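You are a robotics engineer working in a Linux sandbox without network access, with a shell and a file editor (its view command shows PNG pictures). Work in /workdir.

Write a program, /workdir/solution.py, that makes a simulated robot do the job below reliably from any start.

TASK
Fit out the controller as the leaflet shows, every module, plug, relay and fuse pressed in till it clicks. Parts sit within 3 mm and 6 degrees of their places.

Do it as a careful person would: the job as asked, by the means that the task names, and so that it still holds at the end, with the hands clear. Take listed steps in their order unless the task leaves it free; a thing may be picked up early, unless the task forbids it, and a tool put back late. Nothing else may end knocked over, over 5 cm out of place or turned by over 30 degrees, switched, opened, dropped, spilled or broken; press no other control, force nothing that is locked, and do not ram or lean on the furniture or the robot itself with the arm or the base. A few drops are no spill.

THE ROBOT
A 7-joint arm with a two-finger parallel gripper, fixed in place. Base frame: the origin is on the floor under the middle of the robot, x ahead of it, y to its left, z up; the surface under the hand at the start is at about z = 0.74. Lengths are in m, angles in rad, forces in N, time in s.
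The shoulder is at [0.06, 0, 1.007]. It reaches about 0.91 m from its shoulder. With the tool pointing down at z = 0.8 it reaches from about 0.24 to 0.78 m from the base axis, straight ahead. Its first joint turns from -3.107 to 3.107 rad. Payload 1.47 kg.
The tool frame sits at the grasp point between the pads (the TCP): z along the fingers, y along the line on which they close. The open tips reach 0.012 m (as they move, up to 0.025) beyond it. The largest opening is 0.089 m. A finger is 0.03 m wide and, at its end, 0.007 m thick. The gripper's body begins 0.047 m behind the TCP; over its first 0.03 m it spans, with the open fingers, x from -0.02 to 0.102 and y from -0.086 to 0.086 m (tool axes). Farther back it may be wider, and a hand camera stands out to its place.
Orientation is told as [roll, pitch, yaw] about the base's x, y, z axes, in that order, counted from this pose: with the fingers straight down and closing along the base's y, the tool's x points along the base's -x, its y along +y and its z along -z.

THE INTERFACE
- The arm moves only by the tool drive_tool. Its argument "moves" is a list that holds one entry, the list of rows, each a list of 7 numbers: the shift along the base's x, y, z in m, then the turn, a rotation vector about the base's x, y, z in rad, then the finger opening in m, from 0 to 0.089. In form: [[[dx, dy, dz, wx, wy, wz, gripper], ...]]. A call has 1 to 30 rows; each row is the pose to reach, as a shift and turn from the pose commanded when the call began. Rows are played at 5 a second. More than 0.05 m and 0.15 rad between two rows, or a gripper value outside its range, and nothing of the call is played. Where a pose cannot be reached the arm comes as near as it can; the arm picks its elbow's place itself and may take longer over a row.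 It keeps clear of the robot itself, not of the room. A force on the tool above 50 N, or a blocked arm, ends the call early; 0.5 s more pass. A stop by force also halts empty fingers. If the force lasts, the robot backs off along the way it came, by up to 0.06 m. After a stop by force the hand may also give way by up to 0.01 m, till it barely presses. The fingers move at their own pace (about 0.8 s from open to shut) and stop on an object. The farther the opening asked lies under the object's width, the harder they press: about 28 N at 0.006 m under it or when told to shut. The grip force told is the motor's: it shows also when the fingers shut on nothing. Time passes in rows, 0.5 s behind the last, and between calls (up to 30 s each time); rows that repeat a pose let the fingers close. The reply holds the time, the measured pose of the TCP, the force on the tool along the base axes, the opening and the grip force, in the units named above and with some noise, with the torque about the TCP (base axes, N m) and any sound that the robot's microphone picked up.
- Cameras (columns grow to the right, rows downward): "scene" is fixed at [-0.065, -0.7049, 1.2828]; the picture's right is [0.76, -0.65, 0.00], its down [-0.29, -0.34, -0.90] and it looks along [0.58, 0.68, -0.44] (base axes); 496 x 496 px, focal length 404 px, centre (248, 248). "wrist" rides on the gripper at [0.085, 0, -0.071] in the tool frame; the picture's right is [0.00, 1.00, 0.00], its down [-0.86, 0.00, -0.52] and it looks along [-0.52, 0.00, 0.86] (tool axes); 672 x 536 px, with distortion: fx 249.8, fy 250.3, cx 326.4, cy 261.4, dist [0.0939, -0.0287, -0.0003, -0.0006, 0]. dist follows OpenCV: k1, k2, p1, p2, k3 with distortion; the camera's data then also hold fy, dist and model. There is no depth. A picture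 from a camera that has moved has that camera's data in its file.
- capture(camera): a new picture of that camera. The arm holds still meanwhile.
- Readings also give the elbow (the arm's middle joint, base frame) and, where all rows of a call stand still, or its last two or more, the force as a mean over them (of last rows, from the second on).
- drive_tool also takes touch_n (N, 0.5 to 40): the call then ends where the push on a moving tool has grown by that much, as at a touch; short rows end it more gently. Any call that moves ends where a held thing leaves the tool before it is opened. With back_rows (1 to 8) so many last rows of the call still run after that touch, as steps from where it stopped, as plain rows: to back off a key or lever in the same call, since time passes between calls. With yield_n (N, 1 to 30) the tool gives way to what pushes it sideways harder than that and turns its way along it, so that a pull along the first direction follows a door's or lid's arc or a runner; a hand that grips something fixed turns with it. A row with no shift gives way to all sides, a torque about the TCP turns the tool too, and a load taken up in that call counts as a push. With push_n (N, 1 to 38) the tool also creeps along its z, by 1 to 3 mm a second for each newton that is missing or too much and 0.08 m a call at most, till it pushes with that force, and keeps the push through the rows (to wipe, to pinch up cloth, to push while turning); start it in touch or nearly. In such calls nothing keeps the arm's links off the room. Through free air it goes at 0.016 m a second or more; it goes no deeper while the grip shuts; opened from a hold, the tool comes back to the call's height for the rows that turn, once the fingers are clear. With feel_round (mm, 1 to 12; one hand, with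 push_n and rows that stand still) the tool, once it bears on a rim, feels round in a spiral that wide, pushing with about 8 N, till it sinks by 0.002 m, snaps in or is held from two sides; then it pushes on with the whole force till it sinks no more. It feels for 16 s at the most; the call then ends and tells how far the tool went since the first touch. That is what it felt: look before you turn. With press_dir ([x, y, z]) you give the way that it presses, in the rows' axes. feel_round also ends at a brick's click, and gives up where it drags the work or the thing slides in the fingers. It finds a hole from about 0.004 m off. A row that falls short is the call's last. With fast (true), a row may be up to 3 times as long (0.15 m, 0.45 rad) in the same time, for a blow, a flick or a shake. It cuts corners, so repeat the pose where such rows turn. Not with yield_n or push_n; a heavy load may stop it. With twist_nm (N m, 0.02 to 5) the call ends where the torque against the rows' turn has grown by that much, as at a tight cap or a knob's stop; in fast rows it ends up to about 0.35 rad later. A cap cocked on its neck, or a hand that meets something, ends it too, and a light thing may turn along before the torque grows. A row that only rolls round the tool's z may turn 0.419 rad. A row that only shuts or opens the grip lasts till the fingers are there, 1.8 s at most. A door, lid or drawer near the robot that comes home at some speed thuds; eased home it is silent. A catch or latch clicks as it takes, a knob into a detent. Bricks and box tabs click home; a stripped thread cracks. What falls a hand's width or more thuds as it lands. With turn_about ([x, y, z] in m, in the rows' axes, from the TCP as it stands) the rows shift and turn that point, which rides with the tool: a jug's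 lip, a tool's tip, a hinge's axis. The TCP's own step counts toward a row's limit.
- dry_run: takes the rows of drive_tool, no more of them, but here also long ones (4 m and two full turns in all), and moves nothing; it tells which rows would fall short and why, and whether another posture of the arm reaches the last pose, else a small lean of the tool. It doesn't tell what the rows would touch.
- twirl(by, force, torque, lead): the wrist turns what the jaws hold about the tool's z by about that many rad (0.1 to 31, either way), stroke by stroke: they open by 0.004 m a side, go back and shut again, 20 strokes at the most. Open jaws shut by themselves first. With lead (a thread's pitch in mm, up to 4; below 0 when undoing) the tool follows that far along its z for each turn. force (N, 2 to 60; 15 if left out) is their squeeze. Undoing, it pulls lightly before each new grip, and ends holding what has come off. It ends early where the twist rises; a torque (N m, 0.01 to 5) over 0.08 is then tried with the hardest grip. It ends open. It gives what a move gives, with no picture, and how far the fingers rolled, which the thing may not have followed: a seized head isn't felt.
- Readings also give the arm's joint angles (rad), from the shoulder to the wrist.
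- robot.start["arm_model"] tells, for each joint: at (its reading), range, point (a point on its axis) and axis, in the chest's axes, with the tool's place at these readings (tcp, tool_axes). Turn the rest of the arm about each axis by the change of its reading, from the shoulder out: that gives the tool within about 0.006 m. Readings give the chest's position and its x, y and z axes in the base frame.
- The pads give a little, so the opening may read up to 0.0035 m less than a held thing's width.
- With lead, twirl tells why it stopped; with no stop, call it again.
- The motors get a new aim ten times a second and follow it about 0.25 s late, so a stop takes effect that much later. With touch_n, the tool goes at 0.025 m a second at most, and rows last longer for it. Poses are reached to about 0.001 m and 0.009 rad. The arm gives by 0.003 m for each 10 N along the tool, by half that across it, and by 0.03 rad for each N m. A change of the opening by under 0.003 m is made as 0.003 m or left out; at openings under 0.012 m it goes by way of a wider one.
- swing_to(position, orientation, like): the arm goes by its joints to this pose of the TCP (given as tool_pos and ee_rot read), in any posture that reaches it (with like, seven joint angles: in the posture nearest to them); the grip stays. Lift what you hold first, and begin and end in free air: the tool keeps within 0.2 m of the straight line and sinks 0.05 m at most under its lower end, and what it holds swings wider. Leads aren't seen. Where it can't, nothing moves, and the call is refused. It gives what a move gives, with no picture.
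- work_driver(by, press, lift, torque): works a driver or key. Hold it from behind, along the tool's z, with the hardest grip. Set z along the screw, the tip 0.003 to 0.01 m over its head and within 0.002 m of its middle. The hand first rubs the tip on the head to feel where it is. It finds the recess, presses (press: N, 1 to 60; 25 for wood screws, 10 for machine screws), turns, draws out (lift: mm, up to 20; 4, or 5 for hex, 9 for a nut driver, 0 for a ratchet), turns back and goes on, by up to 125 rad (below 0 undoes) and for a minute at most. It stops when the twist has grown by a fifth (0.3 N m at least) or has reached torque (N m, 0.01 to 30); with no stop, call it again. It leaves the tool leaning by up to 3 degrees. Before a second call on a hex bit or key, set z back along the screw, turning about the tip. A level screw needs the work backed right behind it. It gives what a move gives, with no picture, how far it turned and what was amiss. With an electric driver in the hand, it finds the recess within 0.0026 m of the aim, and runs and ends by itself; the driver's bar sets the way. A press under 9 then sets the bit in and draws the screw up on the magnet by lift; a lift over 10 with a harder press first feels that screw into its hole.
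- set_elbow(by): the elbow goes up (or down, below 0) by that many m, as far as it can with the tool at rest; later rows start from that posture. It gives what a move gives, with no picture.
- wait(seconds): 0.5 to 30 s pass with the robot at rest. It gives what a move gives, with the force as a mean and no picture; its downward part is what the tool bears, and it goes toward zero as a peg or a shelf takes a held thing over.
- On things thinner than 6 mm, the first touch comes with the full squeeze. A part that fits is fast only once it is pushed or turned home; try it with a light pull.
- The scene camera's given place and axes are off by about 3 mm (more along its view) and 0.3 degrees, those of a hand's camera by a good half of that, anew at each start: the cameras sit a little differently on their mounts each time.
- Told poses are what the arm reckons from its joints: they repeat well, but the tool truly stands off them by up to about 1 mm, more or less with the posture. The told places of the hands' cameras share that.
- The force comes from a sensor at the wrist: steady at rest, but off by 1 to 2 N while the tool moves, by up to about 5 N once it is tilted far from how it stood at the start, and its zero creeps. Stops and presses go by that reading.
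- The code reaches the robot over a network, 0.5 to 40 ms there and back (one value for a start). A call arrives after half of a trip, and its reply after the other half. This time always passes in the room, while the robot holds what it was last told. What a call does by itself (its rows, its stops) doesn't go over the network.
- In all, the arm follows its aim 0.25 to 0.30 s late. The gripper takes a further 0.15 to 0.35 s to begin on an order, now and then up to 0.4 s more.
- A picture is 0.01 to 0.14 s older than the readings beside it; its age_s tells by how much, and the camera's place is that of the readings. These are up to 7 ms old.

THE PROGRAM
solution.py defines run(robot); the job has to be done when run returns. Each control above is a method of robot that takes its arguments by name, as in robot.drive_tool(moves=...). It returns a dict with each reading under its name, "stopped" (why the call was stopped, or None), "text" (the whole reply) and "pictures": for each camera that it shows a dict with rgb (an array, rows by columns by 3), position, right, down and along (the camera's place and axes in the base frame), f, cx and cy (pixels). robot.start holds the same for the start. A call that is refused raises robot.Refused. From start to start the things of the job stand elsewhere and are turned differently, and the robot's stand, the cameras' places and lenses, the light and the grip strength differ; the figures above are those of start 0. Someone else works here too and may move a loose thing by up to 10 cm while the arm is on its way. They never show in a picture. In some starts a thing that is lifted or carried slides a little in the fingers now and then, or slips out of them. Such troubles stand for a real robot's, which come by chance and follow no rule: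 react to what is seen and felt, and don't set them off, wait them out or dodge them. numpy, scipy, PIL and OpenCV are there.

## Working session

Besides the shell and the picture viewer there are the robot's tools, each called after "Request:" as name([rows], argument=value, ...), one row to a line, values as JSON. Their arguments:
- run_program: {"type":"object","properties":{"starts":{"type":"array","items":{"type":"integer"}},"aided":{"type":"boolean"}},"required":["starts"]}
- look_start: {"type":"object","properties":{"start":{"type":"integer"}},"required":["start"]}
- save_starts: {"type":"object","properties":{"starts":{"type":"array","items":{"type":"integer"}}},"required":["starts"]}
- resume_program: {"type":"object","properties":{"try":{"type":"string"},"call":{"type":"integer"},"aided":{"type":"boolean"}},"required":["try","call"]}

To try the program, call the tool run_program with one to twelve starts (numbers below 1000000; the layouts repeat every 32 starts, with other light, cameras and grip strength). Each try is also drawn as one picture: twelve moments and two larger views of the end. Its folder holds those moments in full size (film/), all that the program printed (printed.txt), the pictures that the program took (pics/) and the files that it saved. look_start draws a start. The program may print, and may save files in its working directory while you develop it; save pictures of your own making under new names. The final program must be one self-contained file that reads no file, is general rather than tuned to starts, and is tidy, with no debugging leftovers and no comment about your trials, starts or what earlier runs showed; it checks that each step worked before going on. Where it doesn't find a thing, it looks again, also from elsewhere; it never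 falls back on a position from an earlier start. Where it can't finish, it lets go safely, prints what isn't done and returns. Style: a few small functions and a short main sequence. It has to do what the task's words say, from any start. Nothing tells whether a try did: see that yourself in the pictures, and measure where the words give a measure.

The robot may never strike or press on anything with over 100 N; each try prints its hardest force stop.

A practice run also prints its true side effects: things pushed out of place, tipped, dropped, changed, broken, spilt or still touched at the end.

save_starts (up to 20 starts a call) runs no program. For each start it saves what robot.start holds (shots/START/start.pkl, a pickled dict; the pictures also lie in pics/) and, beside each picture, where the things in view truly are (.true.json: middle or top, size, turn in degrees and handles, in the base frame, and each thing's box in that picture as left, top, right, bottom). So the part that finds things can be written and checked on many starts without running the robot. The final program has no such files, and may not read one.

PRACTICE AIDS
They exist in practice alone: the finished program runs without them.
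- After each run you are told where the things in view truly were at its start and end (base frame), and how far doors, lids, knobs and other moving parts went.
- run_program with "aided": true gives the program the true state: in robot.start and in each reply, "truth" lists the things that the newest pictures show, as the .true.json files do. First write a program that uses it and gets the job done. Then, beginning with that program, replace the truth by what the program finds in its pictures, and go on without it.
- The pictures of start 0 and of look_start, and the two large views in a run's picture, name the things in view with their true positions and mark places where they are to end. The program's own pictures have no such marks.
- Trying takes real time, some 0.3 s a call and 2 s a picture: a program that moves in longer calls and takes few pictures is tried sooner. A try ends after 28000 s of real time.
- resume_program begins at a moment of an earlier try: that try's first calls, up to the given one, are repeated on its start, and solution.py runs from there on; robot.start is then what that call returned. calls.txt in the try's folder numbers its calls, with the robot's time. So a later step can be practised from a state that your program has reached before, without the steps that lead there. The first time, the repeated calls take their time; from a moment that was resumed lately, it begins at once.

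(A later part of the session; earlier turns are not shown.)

Request:
run_program(starts=[6,9], aided=true)

```text
start 6: the program ran to its end; ended at 2570 s after 1540 calls; force stops 1, the hardest at 50 N; side effects: none; picture: runs/017_start6/film.png
truly, at the start (base frame, m): grey power module middle [0.812, 0.338, 0.771], turned -46.0 degrees; orange supply plug middle [0.463, -0.27, 0.753], turned -84.0 degrees; black processor module middle [0.675, -0.254, 0.771], turned -121.0 degrees; purple memory key middle [0.544, 0.452, 0.753], turned -116.0 degrees; blue input module middle [0.678, 0.319, 0.771], turned -102.0 degrees; blue terminal plug middle [0.505, 0.303, 0.753], turned -113.0 degrees; red output module middle [0.663, -0.48, 0.771], turned -92.0 degrees; red terminal plug middle [0.448, -0.341, 0.753], turned -125.0 degrees; yellow analogue module middle [0.711, -0.386, 0.771], turned -102.0 degrees; yellow terminal plug middle [0.653, -0.324, 0.753], turned -113.0 degrees; green bus module middle [0.67, 0.208, 0.771], turned -66.0 degrees; green terminal plug middle [0.526, 0.213, 0.753], turned -72.0 degrees; plug-in relay middle [0.408, 0.381, 0.758], turned -69.0 degrees; plug-in relay middle [0.465, -0.157, 0.758], turned -106.0 degrees; plug-in relay middle [0.4, 0.191, 0.758], turned -91.0 degrees; plug-in relay middle [0.626, -0.374, 0.758], turned -90.0 degrees
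truly, at the end (base frame, m): grey power module middle [0.813, 0.223, 0.764], turned 126.0 degrees; orange supply plug middle [0.459, 0.28, 0.753], turned -84.0 degrees; black processor module middle [0.645, 0.057, 0.783], turned -90.0 degrees; blue input module middle [0.646, -0.008, 0.788], turned -90.0 degrees; red output module middle [0.59, -0.037, 0.795], turned 89.0 degrees; red terminal plug middle [0.379, 0.16, 0.753], turned -125.0 degrees; yellow analogue module middle [0.649, -0.09, 0.78], turned 46.0 degrees; yellow terminal plug middle [0.441, -0.339, 0.753], turned -114.0 degrees; green bus module middle [0.646, -0.166, 0.788], turned -89.0 degrees; plug-in relay middle [0.574, -0.099, 0.762], turned 180.0 degrees; pink fuse carrier middle [0.539, -0.139, 0.772], turned -90.0 degrees; teal fuse carrier middle [0.573, -0.151, 0.758], turned -180.0 degrees
power module it slipped out of the fingers
processor module it slipped out of the fingers
input module the hand did not get where it should
input module the hand did not get where it should
output module it slipped out of the fingers
output module it slipped out of the fingers
output module the hand did not get where it should
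output module the hand did not get where it should
output module the hand did not get where it should
analogue module the hand did not get where it should
analogue module there is no clear way
analogue module it slipped out of the fingers
analogue module the hand did not get where it should
bus module it slipped out of the fingers
bus module there is no clear way
relay it slipped out of the fingers
relay it slipped out of the fingers
relay it slipped out of the fingers
relay it slipped out of the fingers
1 A fuse it slipped out of the fingers
2 A fuse it slipped out of the fingers
4 A fuse it slipped out of the fingers

start 9: the program crashed; ended at 2688 s after 1548 calls; force stops 0; side effects: none; picture: runs/017_start9/film.png
truly, at the start (base frame, m): grey power module middle [0.705, 0.402, 0.771], turned -114.0 degrees; orange supply plug middle [0.466, -0.188, 0.753], turned -112.0 degrees; black processor module middle [0.715, -0.254, 0.771], turned -84.0 degrees; purple memory key middle [0.486, 0.414, 0.753], turned -100.0 degrees; blue input module middle [0.711, 0.292, 0.771], turned -85.0 degrees; blue terminal plug middle [0.533, 0.292, 0.753], turned -74.0 degrees; red output module middle [0.782, -0.409, 0.771], turned -92.0 degrees; red terminal plug middle [0.452, -0.391, 0.753], turned -127.0 degrees; yellow analogue module middle [0.747, -0.336, 0.771], turned -88.0 degrees; yellow terminal plug middle [0.653, -0.306, 0.753], turned -86.0 degrees; green bus module middle [0.722, 0.194, 0.771], turned -77.0 degrees; green terminal plug middle [0.492, 0.218, 0.753], turned -121.0 degrees; plug-in relay middle [0.393, 0.264, 0.758], turned -105.0 degrees; plug-in relay middle [0.478, -0.282, 0.758], turned -77.0 degrees; plug-in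 relay middle [0.639, 0.235, 0.758], turned -111.0 degrees; plug-in relay middle [0.374, -0.314, 0.758], turned -58.0 degrees
truly, at the end (base frame, m): grey power module middle [0.646, 0.116, 0.787], turned -90.0 degrees; orange supply plug middle [0.628, 0.116, 0.825], turned 90.0 degrees; black processor module middle [0.646, 0.048, 0.788], turned -90.0 degrees; blue input module middle [0.646, -0.01, 0.787], turned -90.0 degrees; blue terminal plug middle [0.383, 0.121, 0.753], turned -73.0 degrees; red output module middle [0.646, -0.062, 0.787], turned -90.0 degrees; red terminal plug middle [0.628, -0.062, 0.825], turned 90.0 degrees; yellow analogue module middle [0.646, -0.113, 0.788], turned -90.0 degrees; yellow terminal plug middle [0.514, -0.428, 0.748], turned 5.0 degrees; green bus module middle [0.646, -0.166, 0.787], turned -90.0 degrees; green terminal plug middle [0.38, 0.099, 0.753], turned 105.0 degrees; plug-in relay middle [0.539, 0.04, 0.777], turned 90.0 degrees; plug-in relay middle [0.574, -0.039, 0.762], turned -180.0 degrees; plug-in relay middle [0.376, -0.314, 0.758], turned -58.0 degrees; plug-in relay middle [0.404, 0.422, 0.758], turned -58.0 degrees; brown fuse carrier middle [0.381, -0.181, 0.747], turned -9.0 degrees
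output module there is no clear way
supply plug it slipped out of the fingers
supply plug there is no clear way
memory key it slipped out of the fingers
memory key things are not where they were
red plug it slipped out of the fingers
red plug the fingers did not shut on it squarely
red plug it slipped out of the fingers
yellow plug it slipped out of the fingers
yellow plug it slipped out of the fingers
green plug it slipped out of the fingers
green plug it slipped out of the fingers
green plug the hand did not get where it should
green plug the hand did not get where it should
green plug the hand did not get where it should
relay it slipped out of the fingers
relay the hand did not get where it should
relay the hand did not get where it should
relay the hand did not get where it should
relay things are not where they were
relay it slipped out of the fingers
relay the hand did not get where it should
relay the hand did not get where it should
relay it slipped out of the fingers
Traceback (most recent call last):
  File "solution.py", line 1380, in run
    part,move=choose(cell,kind,seat); pick(cell,part,move)
                                      ~~~~^^^^^^^^^^^^^^^^
  File "solution.py", line 1329, in g
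    r=f(*a,**k)
  File "solution.py", line 1169, in pick
    cell.review([cell.look()], planned[:3, 3], 0.13)
                 ~~~~~~~~~^^
  File "solution.py", line 1322, in _look
    if time.time()-_D.t0>_D.limit: raise RuntimeError('dev time limit')
                                   ^^^^^^^^^^^^^^^^^^^^^^^^^^^^^^^^^^^^
RuntimeError: dev time limit
```

```bash
cd /workdir; for r in runs/017_*; do echo == $r; rm -rf $r/pics; grep -v "refine\|gripped\|fell short\|  held\|slide\|EXAMINE\|slipped\|snaps 1\|9, 10, 11, 12" $r/log.txt | sed 's/region \[[^]]*\]//; s/  */ /g; s/^\[[0-9]*|/[/; s/axis.*lean/lean/; s/twist.*//' | cut -c1-170 | sed -n '5,130p'; done
```

```text
== runs/017_start6
[75|p18] MOVE power module seat from [811.8 335.6 768. ] yaw44 up[0.0, 0.0, 1.0] lean 35 
[97|p20] DROP power module [680.7 152.6 873.7]
[115|p23] find power module [21, 22, 23] 0.7 [813.5 224.5 764. ] yaw-151 up[-0.0, -1.0, -0.0] ERR[ 0.9 -2.3 0. ] dyaw-7 tilt90
[129|p26] find power module [24, 25, 26] 0.79 [813.2 224.6 764. ] yaw30 up[-0.0, 1.0, 0.0] ERR[ 3.2 -0.7 0. ] dyaw174 tilt90
[131|p26] MOVE bus module to [ 400. -460. 768.7] yaw24 up[0.0, 0.0, 1.0] from [668.6 206.2 768.7] yaw24 up[0.0, 0.0, 1.0] lean 0 
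[160|p29] MOVE input module to [380. -20. 767.7] yaw-12 up[0.0, 0.0, 1.0] from [676.7 317.8 767.7] yaw-12 up[0.0, 0.0, 1.0] lean 0 
[185|p32] MOVE green plug to [620. 360. 753.4] yaw18 up[0.0, 0.0, 1.0] from [527.3 211.9 753.4] yaw18 up[0.0, 0.0, 1.0] lean 0 
[207|p35] MOVE green plug to [620. 260. 753.4] yaw18 up[0.0, 0.0, 1.0] from [620. 360. 753.4] yaw18 up[0.0, 0.0, 1.0] lean 0 
[228|p38] MOVE green plug to [480. 220. 753.4] yaw18 up[0.0, 0.0, 1.0] from [620. 260. 753.4] yaw18 up[0.0, 0.0, 1.0] lean 0 
[248|p41] MOVE blue plug to [620. 260. 752.4] yaw-22 up[0.0, 0.0, 1.0] from [504.5 301.4 752.4] yaw-22 up[0.0, 0.0, 1.0] lean 0 
[269|p44] MOVE blue plug to [380. 460. 752.4] yaw-22 up[0.0, 0.0, 1.0] from [620. 260. 752.4] yaw-22 up[0.0, 0.0, 1.0] lean 0 
[290|p47] MOVE green plug to [600. 280. 753.3] yaw18 up[0.0, 0.0, 1.0] from [478.8 219.8 753.3] yaw18 up[0.0, 0.0, 1.0] lean 0 
[305|p50] ABANDON power module {'name': 'grey power module', 'centre': [0.813, 0.223, 0.764], 'size': [0.048, 0.083, 0.063], 'yaw': 126.0, 'tilt': 90, 'foot_top_z': [0.74
[306|p50] MOVE processor module seat from [ 673.3 -254.7 768. ] yaw-31 up[0.0, 0.0, 1.0] lean 0 
[321|p52] DROP processor module [646.8 31.8 814.3]
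[324|p52] reply ['stopped in row 1: the held thing left the tool; the commanded pose is now the measured one']
[345|p55] find processor module [53, 54, 55] 0.22 [637.7 100.1 760. ] yaw179 up[0.0, 1.0, 0.0] ERR[ -8.7 48.6 -23. ] dyaw179 tilt76
[345|p55] SURVEY
[385|p65] find processor module [56, 57, 58, 59, 60, 61, 62, 63, 64, 65] 0.19 [644.8 74.5 768. ] yaw0 up[0.0, 0.0, 1.0] ERR[ 1.3 19.5 -11.5] dyaw0 tilt76
[385|p65] SURVEY
[428|p75] find processor module [66, 67, 68, 69, 70, 71, 72, 73, 74, 75] 0.22 [646.2 65.6 760. ] yaw179 up[0.0, 1.0, 0.0] ERR[ -0.3 14.1 -23. ] dyaw179 tilt76
[428|p75] SURVEY
[472|p85] find processor module [76, 77, 78, 79, 80, 81, 82, 83, 84, 85] 0.23 [665.5 74.6 780. ] yaw0 up[1.0, -0.0, 0.0] ERR[17. 19.7 -1.5] dyaw0 tilt76
[472|p85] ABANDON processor module {'name': 'black processor module', 'centre': [0.645, 0.055, 0.783], 'size': [0.04, 0.083, 0.063], 'yaw': -90.0, 'tilt': 76, 'foot_top_z
[493|p88] find input module [86, 87, 88] 0.64 [379.2 -18.9 768. ] yaw-14 up[0.0, 0.0, 1.0] ERR[-0.4 -0.3 0.5] dyaw-2 tilt0
[493|p88] MOVE input module seat from [379.6 -19.7 768.3] yaw-12 up[0.0, 0.0, 1.0] lean 0 
[508|p90] swing False [0.01, 0.0, -0.01, -0.01, -0.0, 0.05, 0.01] (np.float64(0.0072679909376053495), np.float64(0.03723325565571611))
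[508|p90] PRINT input module the hand did not get where it should
[531|p94] find input module [92, 93, 94] 0.73 [378.7 -19.3 768. ] yaw-13 up[0.0, 0.0, 1.0] ERR[-0.8 -0.7 0.5] dyaw-1 tilt0
[546|p97] find input module [95, 96, 97] 0.68 [378.8 -19.8 768. ] yaw-12 up[0.0, 0.0, 1.0] ERR[-0.7 -1.1 0.5] dyaw-0 tilt0
[547|p97] MOVE input module seat from [379.1 -19.7 768.4] yaw-13 up[0.0, 0.0, 1.0] lean 0 
[562|p99] DROP input module [497. -19.1 814.7]
[570|p100] PRINT input module the hand did not get where it should
[594|p104] find input module [102, 103, 104] 0.78 [336.1 -10.7 768. ] yaw-12 up[0.0, 0.0, 1.0] ERR[-0.4 0. 0.5] dyaw-0 tilt0
[607|p107] find input module [105, 106, 107] 0.67 [336. -10.8 768. ] yaw-12 up[0.0, 0.0, 1.0] ERR[-0.5 -0.1 0.5] dyaw-0 tilt0
[608|p107] MOVE input module seat from [336.1 -10.8 768.1] yaw-12 up[0.0, 0.0, 1.0] lean 0 
[640|p110] DONE input module
[640|p110] MOVE output module seat from [ 661. -482. 767.9] yaw-3 up[0.0, 0.0, 1.0] lean 20 
[655|p112] DROP output module [ 663.3 -118.1 834. ]
[675|p115] find output module [113, 114, 115] 0.49 [658.3 -69.7 754. ] yaw1 up[-0.0, -1.0, -0.0] ERR[ -0.3 -8.1 -26. ] dyaw112 tilt90
[693|p118] find output module [116, 117, 118] 0.87 [658.2 -64.2 780.9] yaw-180 up[0.01, 1.0, -0.0] ERR[-3.3 -2.7 0.9] dyaw-69 tilt90
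[700|p118] MOVE output module to [600. 280. 754.] yaw25 up[0.0, 1.0, 0.0] from [658.2 -64.2 780.9] yaw-180 up[0.01, 1.0, -0.0] lean 1 
[723|p120] REFUSED it found no way there; nothing moved [-0.05, 0.47, -0.04, 1.48, 0.02, 1.2, 1.48] [0.4, 1.03, -0.12, 1.06, -1.22, 2.02, -0.87]
[731|p120] DROP output module [647.9 -57.4 963.9]
[733|p120] reply ['heard: thud']
[753|p123] find output module [121, 122, 123] 0.47 [593.2 -45.4 783. ] yaw0 up[-1.0, -0.0, -0.0] ERR[-13.3 0.9 -15.5] dyaw-173 tilt0
[773|p126] find output module [124, 125, 126] 0.4 [593.6 -45.8 783.3] yaw0 up[-1.0, -0.0, -0.0] ERR[-12.8 0.6 -15.2] dyaw-173 tilt0
[774|p126] MOVE output module to [600. 280. 768.] yaw-5 up[0.0, 0.0, 1.0] from [593.6 -45.8 783.3] yaw0 up[-1.0, -0.0, -0.0] lean 65 
[793|p128] REFUSED it found no way there; nothing moved [-0.16, 0.15, 0.08, 2.75, 0.03, -0.89, -0.02] [0.58, 0.46, -0.07, 1.99, -0.58, 0.39, -2.04]
[801|p128] swing False [0.02, -0.02, -0.02, -0.02, 0.01, 0.03, -0.02] (np.float64(0.017874795694608134), np.float64(0.023219906848415923))
[801|p128] PRINT output module the hand did not get where it should
[801|p128] REFUSED it found no way there; nothing moved [0.6, 0.44, -0.1, 1.97, -0.57, 0.42, -2.05] [-0.2, 0.12, 0.14, 2.75, 0.05, -0.86, -0.03]
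[841|p132] find output module [130, 131, 132] 0.42 [593.9 -45.9 783.6] yaw0 up[-1.0, -0.0, -0.0] ERR[-12.6 -0.7 -14.9] dyaw-175 tilt0
[841|p132] MOVE output module to [600. 300. 768.] yaw-3 up[0.0, 0.0, 1.0] from [593.9 -45.9 783.6] yaw0 up[-1.0, -0.0, -0.0] lean 65 
[848|p132] REFUSED it found no way there; nothing moved [-0.51, 0.08, 0.04, 2.3, 0.99, 0.83, -2.02] [-0.01, 0.34, -0.11, 2.71, -0.08, -1.05, 0.05]
[865|p134] REFUSED it found no way there; nothing moved [-0.04, 0.15, -0.09, 2.74, -0.09, -0.88, 0.04] [0.61, 0.48, -0.07, 1.95, -0.57, 0.4, -2.04]
[877|p135] PRINT output module the hand did not get where it should
[878|p135] REFUSED it found no way there; nothing moved [0.63, 0.5, -0.1, 1.95, -0.56, 0.38, -2.04] [0.06, 0.11, -0.19, 2.75, -0.09, -0.85, 0.05]
[921|p139] find output module [137, 138, 139] 0.51 [590.2 -44.8 791.1] yaw180 up[-0.46, 0.02, 0.89] ERR[ 0.3 -1.7 -1.5] dyaw-0 tilt31
[921|p139] MOVE output module seat from [590.2 -44.8 791.1] yaw180 up[-0.46, 0.02, 0.89] lean 29 
[931|p140] PRINT output module the hand did not get where it should
[932|p140] ABANDON output module {'name': 'red output module', 'centre': [0.587, -0.043, 0.795], 'size': [0.028, 0.083, 0.063], 'yaw': 90.0, 'tilt': 31, 'foot_top_z': [0.
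[933|p140] MOVE analogue module seat from [ 709.3 -387.2 768. ] yaw-12 up[0.0, 0.0, 1.0] lean 15 
[949|p142] DROP analogue module [ 629.2 -152.8 814.2]
[959|p143] PRINT analogue module the hand did not get where it should
[960|p143] reply ['stops so far: 1, the hardest at 50 N', 'stopped: the force on the tool passed its limit at 50 N (the readings are from after the stop); the commanded '
[960|p143] swing False [0.29, -0.45, -0.01, 0.77, 0.02, -0.32, 0.07] (np.float64(0.21853672768086357), np.float64(0.17210689242358318))
[962|p143] reply ['stops so far: 1, the hardest at 50 N']
[963|p143] reply ['stops so far: 1, the hardest at 50 N']
[964|p143] reply ['stops so far: 1, the hardest at 50 N']
[965|p143] reply ['stops so far: 1, the hardest at 50 N']
[966|p143] reply ['stops so far: 1, the hardest at 50 N']
[968|p143] reply ['stops so far: 1, the hardest at 50 N']
[969|p143] reply ['stops so far: 1, the hardest at 50 N']
[974|p144] reply ['stops so far: 1, the hardest at 50 N']
[974|p144] reply ['stops so far: 1, the hardest at 50 N']
[977|p145] reply ['stops so far: 1, the hardest at 50 N']
[978|p145] reply ['stops so far: 1, the hardest at 50 N']
[979|p146] find analogue module [144, 145, 146] 0.88 [ 674.7 -236.7 754. ] yaw172 up[0.0, -1.0, -0.0] ERR[-2.2 -2.9 -3. ] dyaw-8 tilt95
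[982|p146] reply ['stops so far: 1, the hardest at 50 N']
[983|p146] reply ['stops so far: 1, the hardest at 50 N']
[986|p147] reply ['stops so far: 1, the hardest at 50 N']
[987|p147] reply ['stops so far: 1, the hardest at 50 N']
[990|p148] reply ['stops so far: 1, the hardest at 50 N']
[991|p148] reply ['stops so far: 1, the hardest at 50 N']
[992|p149] find analogue module [147, 148, 149] 0.79 [ 674.7 -236.5 754. ] yaw173 up[0.0, -1.0, -0.0] ERR[-2.2 -2.8 -3. ] dyaw-7 tilt95
[993|p149] MOVE analogue module to [600. 280. 768.] yaw25 up[0.0, 0.0, 1.0] from [ 674.6 -236.3 754.5] yaw172 up[0.0, -1.0, -0.0] lean 25 
[996|p149] reply ['stops so far: 1, the hardest at 50 N']
[997|p149] reply ['stops so far: 1, the hardest at 50 N']
[1000|p150] reply ['stops so far: 1, the hardest at 50 N']
[1002|p150] reply ['stops so far: 1, the hardest at 50 N']
[1004|p150] reply ['stops so far: 1, the hardest at 50 N']
[1005|p151] PRINT analogue module there is no clear way
[1007|p151] reply ['stops so far: 1, the hardest at 50 N', 'stopped in row 3: the held thing left the tool; the commanded pose is now the measured one']
[1008|p151] reply ['stops so far: 1, the hardest at 50 N']
[1009|p151] reply ['stops so far: 1, the hardest at 50 N']
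[1011|p151] reply ['stops so far: 1, the hardest at 50 N']
[1012|p151] reply ['stops so far: 1, the hardest at 50 N']
[1016|p152] reply ['stops so far: 1, the hardest at 50 N']
[1017|p152] reply ['stops so far: 1, the hardest at 50 N']
[1021|p153] reply ['stops so far: 1, the hardest at 50 N']
[1021|p153] reply ['stops so far: 1, the hardest at 50 N']
[1023|p154] find analogue module [152, 153, 154] 0.97 [ 671.7 -242.3 754. ] yaw-4 up[0.0, 1.0, 0.0] ERR[ 0. -1.9 0. ] dyaw74 tilt90
[1027|p154] reply ['stops so far: 1, the hardest at 50 N']
[1027|p154] reply ['stops so far: 1, the hardest at 50 N']
[1030|p155] reply ['stops so far: 1, the hardest at 50 N']
[1030|p155] reply ['stops so far: 1, the hardest at 50 N']
[1033|p156] reply ['stops so far: 1, the hardest at 50 N']
[1034|p156] reply ['stops so far: 1, the hardest at 50 N']
[1035|p157] find analogue module [155, 156, 157] 0.95 [ 671.5 -242.4 754. ] yaw-3 up[0.0, 1.0, 0.0] ERR[-0.2 -2. 0. ] dyaw75 tilt90
[1036|p157] MOVE analogue module to [600. 300. 768.] yaw27 up[0.0, 0.0, 1.0] from [ 671.6 -242.4 755. ] yaw-4 up[0.0, 1.0, 0.0] lean 25 
[1039|p157] reply ['stops so far: 1, the hardest at 50 N']
[1040|p157] reply ['stops so far: 1, the hardest at 50 N']
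[1042|p158] reply ['stops so far: 1, the hardest at 50 N']
[1045|p158] reply ['stops so far: 1, the hardest at 50 N']
[1047|p158] reply ['stops so far: 1, the hardest at 50 N']
[1050|p159] reply ['stops so far: 1, the hardest at 50 N']
[1052|p159] reply ['stops so far: 1, the hardest at 50 N', 'stopped: the held thing left the tool; the commanded pose is now the measured one']
[1052|p159] swing False [-0.38, 1.08, 0.03, -1.26, 0.18, 0.49, 0.72] (np.float64(0.27401501819131135), np.float64(1.1857146515913544))
[1053|p159] reply ['stops so far: 1, the hardest at 50 N']
[1054|p159] reply ['stops so far: 1, the hardest at 50 N']
[1056|p159] reply ['stops so far: 1, the hardest at 50 N']
[1057|p159] reply ['stops so far: 1, the hardest at 50 N']
[1062|p160] reply ['stops so far: 1, the hardest at 50 N']
[1063|p160] reply ['stops so far: 1, the hardest at 50 N']
[1066|p161] reply ['stops so far: 1, the hardest at 50 N']
== runs/017_start9
[78|p18] MOVE power module seat from [703.2 403. 768. ] yaw-24 up[0.0, 0.0, 1.0] lean 25 
[112|p21] DONE power module
[113|p21] MOVE processor module seat from [ 714. -252.5 768. ] yaw6 up[0.0, 0.0, 1.0] lean 5 
[150|p24] press {'feel_round': 5} snaps 0 went [-0.9 -0.7 -7. ] [ 1.3 -0.8 -0.2]
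[173|p25] press {'feel_round': 5} snaps 0 went [-3.5 -0.2 -5.7] [ 2.1 -0.5 -1.7]
[197|p26] DONE processor module
[198|p26] MOVE input module seat from [709.9 291.6 768.2] yaw5 up[0.0, 0.0, 1.0] lean 5 
[237|p29] press {'feel_round': 5} snaps 0 went [-3.7 -0.1 -6.7] [ 1.2 -0.3 -0.6]
[255|p30] DONE input module
[256|p30] MOVE output module seat from [ 781. -407.3 768. ] yaw-2 up[0.0, 0.0, 1.0] lean 35 
[275|p32] PRINT output module there is no clear way
[301|p35] find output module [33, 34, 35] 0.8 [ 780.8 -406.9 768. ] yaw-2 up[0.0, 0.0, 1.0] ERR[0.3 1. 0.5] dyaw-0 tilt0
[312|p38] find output module [36, 37, 38] 0.74 [ 780.5 -406.9 768. ] yaw-2 up[0.0, 0.0, 1.0] ERR[0. 1.1 0.5] dyaw0 tilt0
[312|p38] MOVE output module seat from [ 780.8 -407.1 767.3] yaw-2 up[0.0, 0.0, 1.0] lean 35 
[348|p41] DONE output module
[349|p41] MOVE analogue module seat from [ 746.5 -334.5 767.6] yaw1 up[0.0, 0.0, 1.0] lean 15 
[388|p44] DONE analogue module
[389|p44] MOVE bus module seat from [719.9 193.6 767.9] yaw13 up[0.0, 0.0, 1.0] lean 0 
[424|p47] DONE bus module
[424|p47] MOVE supply plug seat from [ 466.7 -187.4 753. ] yaw-22 up[0.0, 0.0, 1.0] lean 0 
[440|p49] DROP supply plug [579.7 56.2 854.9]
[463|p52] find supply plug [50, 51, 52] 0.5 [570.1 49.3 758.9] yaw102 up[-0.99, 0.04, 0.11] ERR[ 0.1 2.3 -0.1] dyaw-159 tilt90
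[486|p55] find supply plug [53, 54, 55] 0.57 [570.6 48.4 758.8] yaw-97 up[1.0, -0.0, 0.06] ERR[ 0.6 1.4 -0.2] dyaw2 tilt90
[495|p55] MOVE supply plug to [380. 380. 754.] yaw45 up[-1.0, 0.0, 0.0] from [570.7 48.4 759. ] yaw77 up[-1.0, -0.0, 0.06] lean 6 
[514|p57] PRINT supply plug there is no clear way
[545|p61] find supply plug [59, 60, 61] 0.58 [568.1 48.7 759.4] yaw-159 up[1.0, 0.04, 0.03] ERR[1.1 0.7 0.4] dyaw-59 tilt90
[555|p61] MOVE supply plug to [380. 380. 754.] yaw45 up[-1.0, 0.0, 0.0] from [567.8 48.7 759. ] yaw43 up[-1.0, -0.02, 0.03] lean 12 
[603|p67] find supply plug [65, 66, 67] 0.74 [381.3 380. 754. ] yaw180 up[1.0, 0.0, 0.0] ERR[0.3 0. 0. ] dyaw-45 tilt90
[603|p67] MOVE supply plug to [380. 380. 753.] yaw45 up[0.0, 0.0, 1.0] from [381.3 380.1 754.6] yaw-16 up[-1.0, -0.0, 0.0] lean 35 
[618|p69] REFUSED it found no way there; nothing moved [0.84, 0.89, 0.01, 1.22, 0.04, 1.64, 0.06] [0.2, -0.09, 0.77, 2.82, 0.22, -0.57, -0.03]
[649|p73] find supply plug [71, 72, 73] 0.76 [381.1 380.3 753. ] yaw45 up[0.0, 0.0, 1.0] ERR[0.1 0.3 0. ] dyaw-180 tilt0
[649|p73] MOVE supply plug seat from [381.1 380.2 753.2] yaw45 up[0.0, 0.0, 1.0] lean 0 
[685|p76] DONE supply plug
[685|p76] MOVE memory key seat from [485.7 414.5 753. ] yaw-10 up[0.0, 0.0, 1.0] lean 0 
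[700|p78] DROP memory key [609.5 104.7 875. ]
[722|p81] find memory key [79, 80, 81] 0.47 [541.4 88.7 769. ] yaw-87 up[-0.01, -0.93, 0.38] ERR[1.4 0.7 0. ] dyaw-91 tilt90
[746|p84] find memory key [82, 83, 84] 0.43 [539.8 87. 768.1] yaw100 up[-0.48, -0.85, 0.21] ERR[-0.2 -1. -0.9] dyaw96 tilt90
[765|p84] MOVE relay to [400. 420. 758.7] yaw31 up[0.0, 0.0, 1.0] from [412.8 126.2 758.7] yaw31 up[0.0, 0.0, 1.0] lean 5 
[823|p87] MOVE green plug to [ 380. -140. 753.2] yaw-31 up[0.0, 0.0, 1.0] from [492. 218.8 753.2] yaw-31 up[0.0, 0.0, 1.0] lean 0 
[878|p90] MOVE 2 A fuse to [380. 100. 753.9] yaw2 up[0.0, 0.0, 1.0] from [552.2 247. 753.9] yaw2 up[0.0, 0.0, 1.0] lean 0 
[932|p93] MOVE 2 A fuse to [540. 460. 753.9] yaw2 up[0.0, 0.0, 1.0] from [380. 100. 753.9] yaw2 up[0.0, 0.0, 1.0] lean 5 
[985|p96] MOVE relay to [380. 120. 759.] yaw-21 up[0.0, 0.0, 1.0] from [638.4 234.6 759. ] yaw-21 up[0.0, 0.0, 1.0] lean 5 
[1003|p97] PRINT memory key things are not where they were
[1020|p100] find relay [98, 99, 100] 0.74 [701. 212.9 758. ] yaw-25 up[0.0, 0.0, 1.0] ERR[0. 0.9 0. ] dyaw-0 tilt0
[1044|p100] MOVE relay to [380. 100. 758.4] yaw-25 up[0.0, 0.0, 1.0] from [700.8 212.9 758.4] yaw-25 up[0.0, 0.0, 1.0] lean 5 
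[1108|p103] MOVE relay to [ 380. -460. 758.4] yaw-25 up[0.0, 0.0, 1.0] from [380. 100. 758.4] yaw-25 up[0.0, 0.0, 1.0] lean 5 
[1168|p106] MOVE blue plug to [380. 120. 752.5] yaw17 up[0.0, 0.0, 1.0] from [533.2 292.3 752.5] yaw17 up[0.0, 0.0, 1.0] lean 0 
[1208|p109] ABANDON memory key {'name': 'purple memory key', 'centre': [0.54, 0.088, 0.769], 'size': [0.014, 0.022, 0.026], 'yaw': -86.0, 'tilt': 90, 'foot_top_z': [0.758
[1208|p109] SURVEY
[1241|p119] SURVEY
[1268|p129] SURVEY
[1296|p139] SURVEY
[1327|p149] MOVE red plug seat from [ 453. -390.4 753.1] yaw-37 up[0.0, 0.0, 1.0] lean 0 
[1340|p151] DROP red plug [ 563.9 -176.2 854.9]
[1355|p154] find red plug [152, 153, 154] 0.5 [ 573.7 -168.3 753. ] yaw-179 up[0.0, 0.0, 1.0] ERR[ 1.7 1.7 -15. ] dyaw180 tilt50
[1368|p157] find red plug [155, 156, 157] 0.5 [ 574.3 -167. 753. ] yaw178 up[0.0, 0.0, 1.0] ERR[ 2.3 3. -15. ] dyaw177 tilt50
[1368|p157] MOVE red plug seat from [ 574.4 -167. 753.1] yaw-2 up[0.0, 0.0, 1.0] lean 10 
[1379|p159] PRINT red plug the fingers did not shut on it squarely
[1391|p162] find red plug [160, 161, 162] 0.49 [ 573.9 -165. 753. ] yaw-7 up[0.0, 0.0, 1.0] ERR[ 1.9 2. -15. ] dyaw-6 tilt51
[1408|p165] find red plug [163, 164, 165] 0.71 [ 572.1 -166.7 768.7] yaw-179 up[0.77, -0.03, 0.63] ERR[0.1 0.3 0.7] dyaw-178 tilt51
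[1408|p165] MOVE red plug seat from [ 572.1 -166.7 768.7] yaw1 up[-0.77, 0.04, 0.63] lean 5 
[1423|p167] DROP red plug [612.9 -76.1 895.1]
[1440|p170] find red plug [168, 169, 170] 0.81 [524.1 70.9 776.2] yaw96 up[0.59, -0.77, -0.23] ERR[0.1 0.9 1.2] dyaw113 tilt102
[1461|p173] find red plug [171, 172, 173] 0.82 [523.8 70.8 775.2] yaw-83 up[-0.56, 0.81, -0.19] ERR[-0.2 0.8 0.2] dyaw-66 tilt102
[1462|p173] MOVE red plug to [520. 320. 748.] yaw32 up[0.0, 1.0, 0.0] from [523.8 70.9 775.3] yaw-83 up[-0.56, 0.81, -0.19] lean 36 
[1505|p179] find red plug [177, 178, 179] 0.89 [521.5 320.9 748. ] yaw31 up[-0.0, 1.0, 0.0] ERR[-0.5 -0.1 0. ] dyaw-180 tilt90
[1505|p179] MOVE red plug to [540. 280. 753.] yaw27 up[0.0, 0.0, 1.0] from [521.6 320.8 748.1] yaw32 up[-0.0, 1.0, 0.0] lean 25 
[1549|p185] find red plug [183, 184, 185] 0.85 [539.6 280.5 753. ] yaw-152 up[0.0, 0.0, 1.0] ERR[-0.4 0.5 0. ] dyaw0 tilt0
[1549|p185] MOVE red plug seat from [539.6 280.6 753.3] yaw27 up[0.0, 0.0, 1.0] lean 0 
[1580|p188] DONE red plug
[1580|p188] MOVE yellow plug seat from [ 653.4 -304.9 753. ] yaw4 up[0.0, 0.0, 1.0] lean 0 
[1592|p190] DROP yellow plug [ 642.1 -209.7 855.2]
[1594|p190] reply ['heard: thud']
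[1609|p193] find yellow plug [191, 192, 193] 0.84 [ 639.4 -335.3 748. ] yaw-53 up[0.0, 1.0, 0.0] ERR[0.4 0.7 0. ] dyaw-110 tilt90
[1623|p196] find yellow plug [194, 195, 196] 0.92 [ 639.4 -335.3 748. ] yaw126 up[-0.0, -1.0, 0.0] ERR[0.4 0.7 0. ] dyaw69 tilt90
[1623|p196] MOVE yellow plug seat from [ 639.4 -335.2 748.2] yaw-54 up[0.0, 1.0, 0.0] lean 60 
[1637|p198] DROP yellow plug [ 638.1 -205.2 915.4]
[1638|p198] reply ['heard: thud']
[1653|p201] find yellow plug [199, 200, 201] 0.23 [659.2 -74.8 762.7] yaw-172 up[-0.68, -0.15, -0.71] ERR[145.2 353.2 14.7] dyaw93 tilt90
[1664|p204] find 1 A fuse [202, 203, 204] 0.59 [ 551.7 -366.4 747. ] yaw-98 up[-0.0, 1.0, 0.0] 
[1664|p204] SURVEY
[1687|p214] find yellow plug [205, 206, 207, 208, 209, 210, 211, 212, 213, 214] 0.88 [ 514.9 -427.1 748. ] yaw-119 up[-0.0, -1.0, -0.0] ERR[0.9 0.9 0. ] dyaw146 tilt90
[1695|p217] find yellow plug [215, 216, 217] 0.88 [ 514.9 -427.4 748. ] yaw-118 up[-0.0, -1.0, -0.0] ERR[0.9 0.6 0. ] dyaw147 tilt90
[1695|p217] ABANDON yellow plug {'name': 'yellow terminal plug', 'centre': [0.514, -0.428, 0.748], 'size': [0.016, 0.036, 0.026], 'yaw': 5.0, 'tilt': 90, 'foot_top_z': [0
[1706|p220] find green plug [218, 219, 220] 0.72 [ 382.1 -140.6 753. ] yaw-31 up[0.0, 0.0, 1.0] ERR[0.1 0.4 0. ] dyaw0 tilt0
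[1706|p220] MOVE green plug seat from [ 382.1 -140.6 753.3] yaw-31 up[0.0, 0.0, 1.0] lean 0 
[1715|p222] DROP green plug [ 576.5 -174.4 855. ]
[1724|p225] find green plug [223, 224, 225] 0.68 [ 548.4 -238.2 748. ] yaw-50 up[0.0, 1.0, 0.0] ERR[0.4 0.8 0. ] dyaw102 tilt90
[1734|p228] find green plug [226, 227, 228] 0.81 [ 548.1 -238.4 748. ] yaw129 up[0.0, -1.0, -0.0] ERR[0.1 0.6 0. ] dyaw-79 tilt90
[1734|p228] MOVE green plug to [540. 320. 753.] yaw31 up[0.0, 0.0, 1.0] from [ 548.3 -238.4 748.4] yaw-51 up[-0.0, 1.0, -0.0] lean 25 
[1747|p230] DROP green plug [ 592.5 -186.4 874.9]
[1748|p230] reply ['heard: thud']
[1759|p233] find green plug [231, 232, 233] 0.2 [ 520.3 -356.1 788.4] yaw-97 up[-0.6, -0.75, -0.28] ERR[46.3 31.9 40.4] dyaw84 tilt90
[1759|p233] SURVEY
[1784|p243] find green plug [234, 235, 236, 237, 238, 239, 240, 241, 242, 243] 0.82 [ 474.8 -386.7 748. ] yaw155 up[0.0, 1.0, 0.0] ERR[0.8 1.3 0. ] dyaw-24 tilt90
[1796|p246] find green plug [244, 245, 246] 0.79 [ 474.7 -387. 748. ] yaw-26 up[-0.0, -1.0, 0.0] ERR[0.7 1. 0. ] dyaw155 tilt90
[1796|p246] MOVE green plug to [380. 100. 753.] yaw15 up[0.0, 0.0, 1.0] from [ 474.8 -387.1 748.3] yaw-26 up[-0.0, -1.0, 0.0] lean 25 
[1840|p252] find green plug [250, 251, 252] 0.71 [380.4 99.4 753. ] yaw-165 up[0.0, 0.0, 1.0] ERR[0.4 0.4 0. ] dyaw-0 tilt0
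[1840|p252] MOVE green plug seat from [380.4 99.4 753.4] yaw15 up[0.0, 0.0, 1.0] lean 0 
[1847|p253] PRINT green plug the hand did not get where it should
[1861|p256] find green plug [254, 255, 256] 0.65 [380.4 99.7 753. ] yaw14 up[0.0, 0.0, 1.0] ERR[0.4 0.7 0. ] dyaw179 tilt0
[1875|p259] find green plug [257, 258, 259] 0.71 [380.4 99.3 753. ] yaw15 up[0.0, 0.0, 1.0] ERR[0.4 0.3 0. ] dyaw180 tilt0
[1875|p259] MOVE green plug seat from [380.4 99.4 753.3] yaw15 up[0.0, 0.0, 1.0] lean 0 
[1883|p260] PRINT green plug the hand did not get where it should
[1898|p263] find green plug [261, 262, 263] 0.65 [380.4 99.6 753. ] yaw-165 up[0.0, 0.0, 1.0] ERR[0.4 0.6 0. ] dyaw-0 tilt0
[1911|p266] find green plug [264, 265, 266] 0.71 [380.4 99.4 753. ] yaw15 up[0.0, 0.0, 1.0] ERR[0.4 0.4 0. ] dyaw180 tilt0
[1911|p266] MOVE green plug seat from [380.4 99.4 753.3] yaw15 up[0.0, 0.0, 1.0] lean 0 
[1919|p267] PRINT green plug the hand did not get where it should
[1920|p267] ABANDON green plug {'name': 'green terminal plug', 'centre': [0.38, 0.099, 0.753], 'size': [0.016, 0.036, 0.026], 'yaw': 105.0, 'tilt': 0, 'foot_top_z': [0.74
[1932|p270] find relay [268, 269, 270] 0.7 [ 381.3 -460.8 758. ] yaw155 up[0.0, 0.0, 1.0] ERR[0.3 0.2 0. ] dyaw180 tilt0
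[1944|p273] find relay [271, 272, 273] 0.68 [401.3 420.9 758. ] yaw31 up[0.0, 0.0, 1.0] ERR[ 8.3 156.9 0. ] dyaw46 tilt0
[1944|p273] MOVE relay seat from [392.3 263.6 759.1] yaw-15 up[0.0, 0.0, 1.0] lean 5 
[1954|p275] DROP relay [523.4 150.3 805.8]
[1975|p278] find relay [276, 277, 278] 0.31 [545.3 127.9 754. ] yaw0 up[-1.0, 0.0, 0.0] ERR[ 7.3 7.9 -23. ] dyaw19 tilt90
[1975|p278] MOVE relay seat from [401.3 420.8 758.6] yaw31 up[0.0, 0.0, 1.0] lean 5 
[1991|p281] PRINT relay the hand did not get where it should
[2009|p285] find relay [283, 284, 285] 0.67 [402. 421.5 758. ] yaw31 up[0.0, 0.0, 1.0] ERR[-134. 302.5 -19. ] dyaw98 tilt90
[2009|p285] MOVE relay seat from [402. 421.5 758.7] yaw32 up[0.0, 0.0, 1.0] lean 5 
[2022|p288] PRINT relay the hand did not get where it should
[2040|p292] find relay [290, 291, 292] 0.68 [402.7 421.4 758. ] yaw32 up[0.0, 0.0, 1.0] ERR[-133.3 302.4 -19. ] dyaw-141 tilt90
[2040|p292] MOVE relay seat from [402.8 421.4 758.6] yaw32 up[0.0, 0.0, 1.0] lean 5 
[2053|p295] PRINT relay the hand did not get where it should
[2063|p296] ABANDON relay {'name': 'plug-in relay', 'centre': [0.536, 0.119, 0.777], 'size': [0.022, 0.028, 0.037], 'yaw': 173.0, 'tilt': 90, 'foot_top_z': [0.766, 0.788]
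[2063|p296] MOVE relay seat from [ 478.3 -281.9 758.6] yaw13 up[0.0, 0.0, 1.0] lean 5 
[2068|p297] PRINT relay things are not where they were
[2084|p300] find 1 A fuse [298, 299, 300] 0.61 [ 551.6 -366.4 747. ] yaw-98 up[-0.0, 1.0, 0.0] 
```

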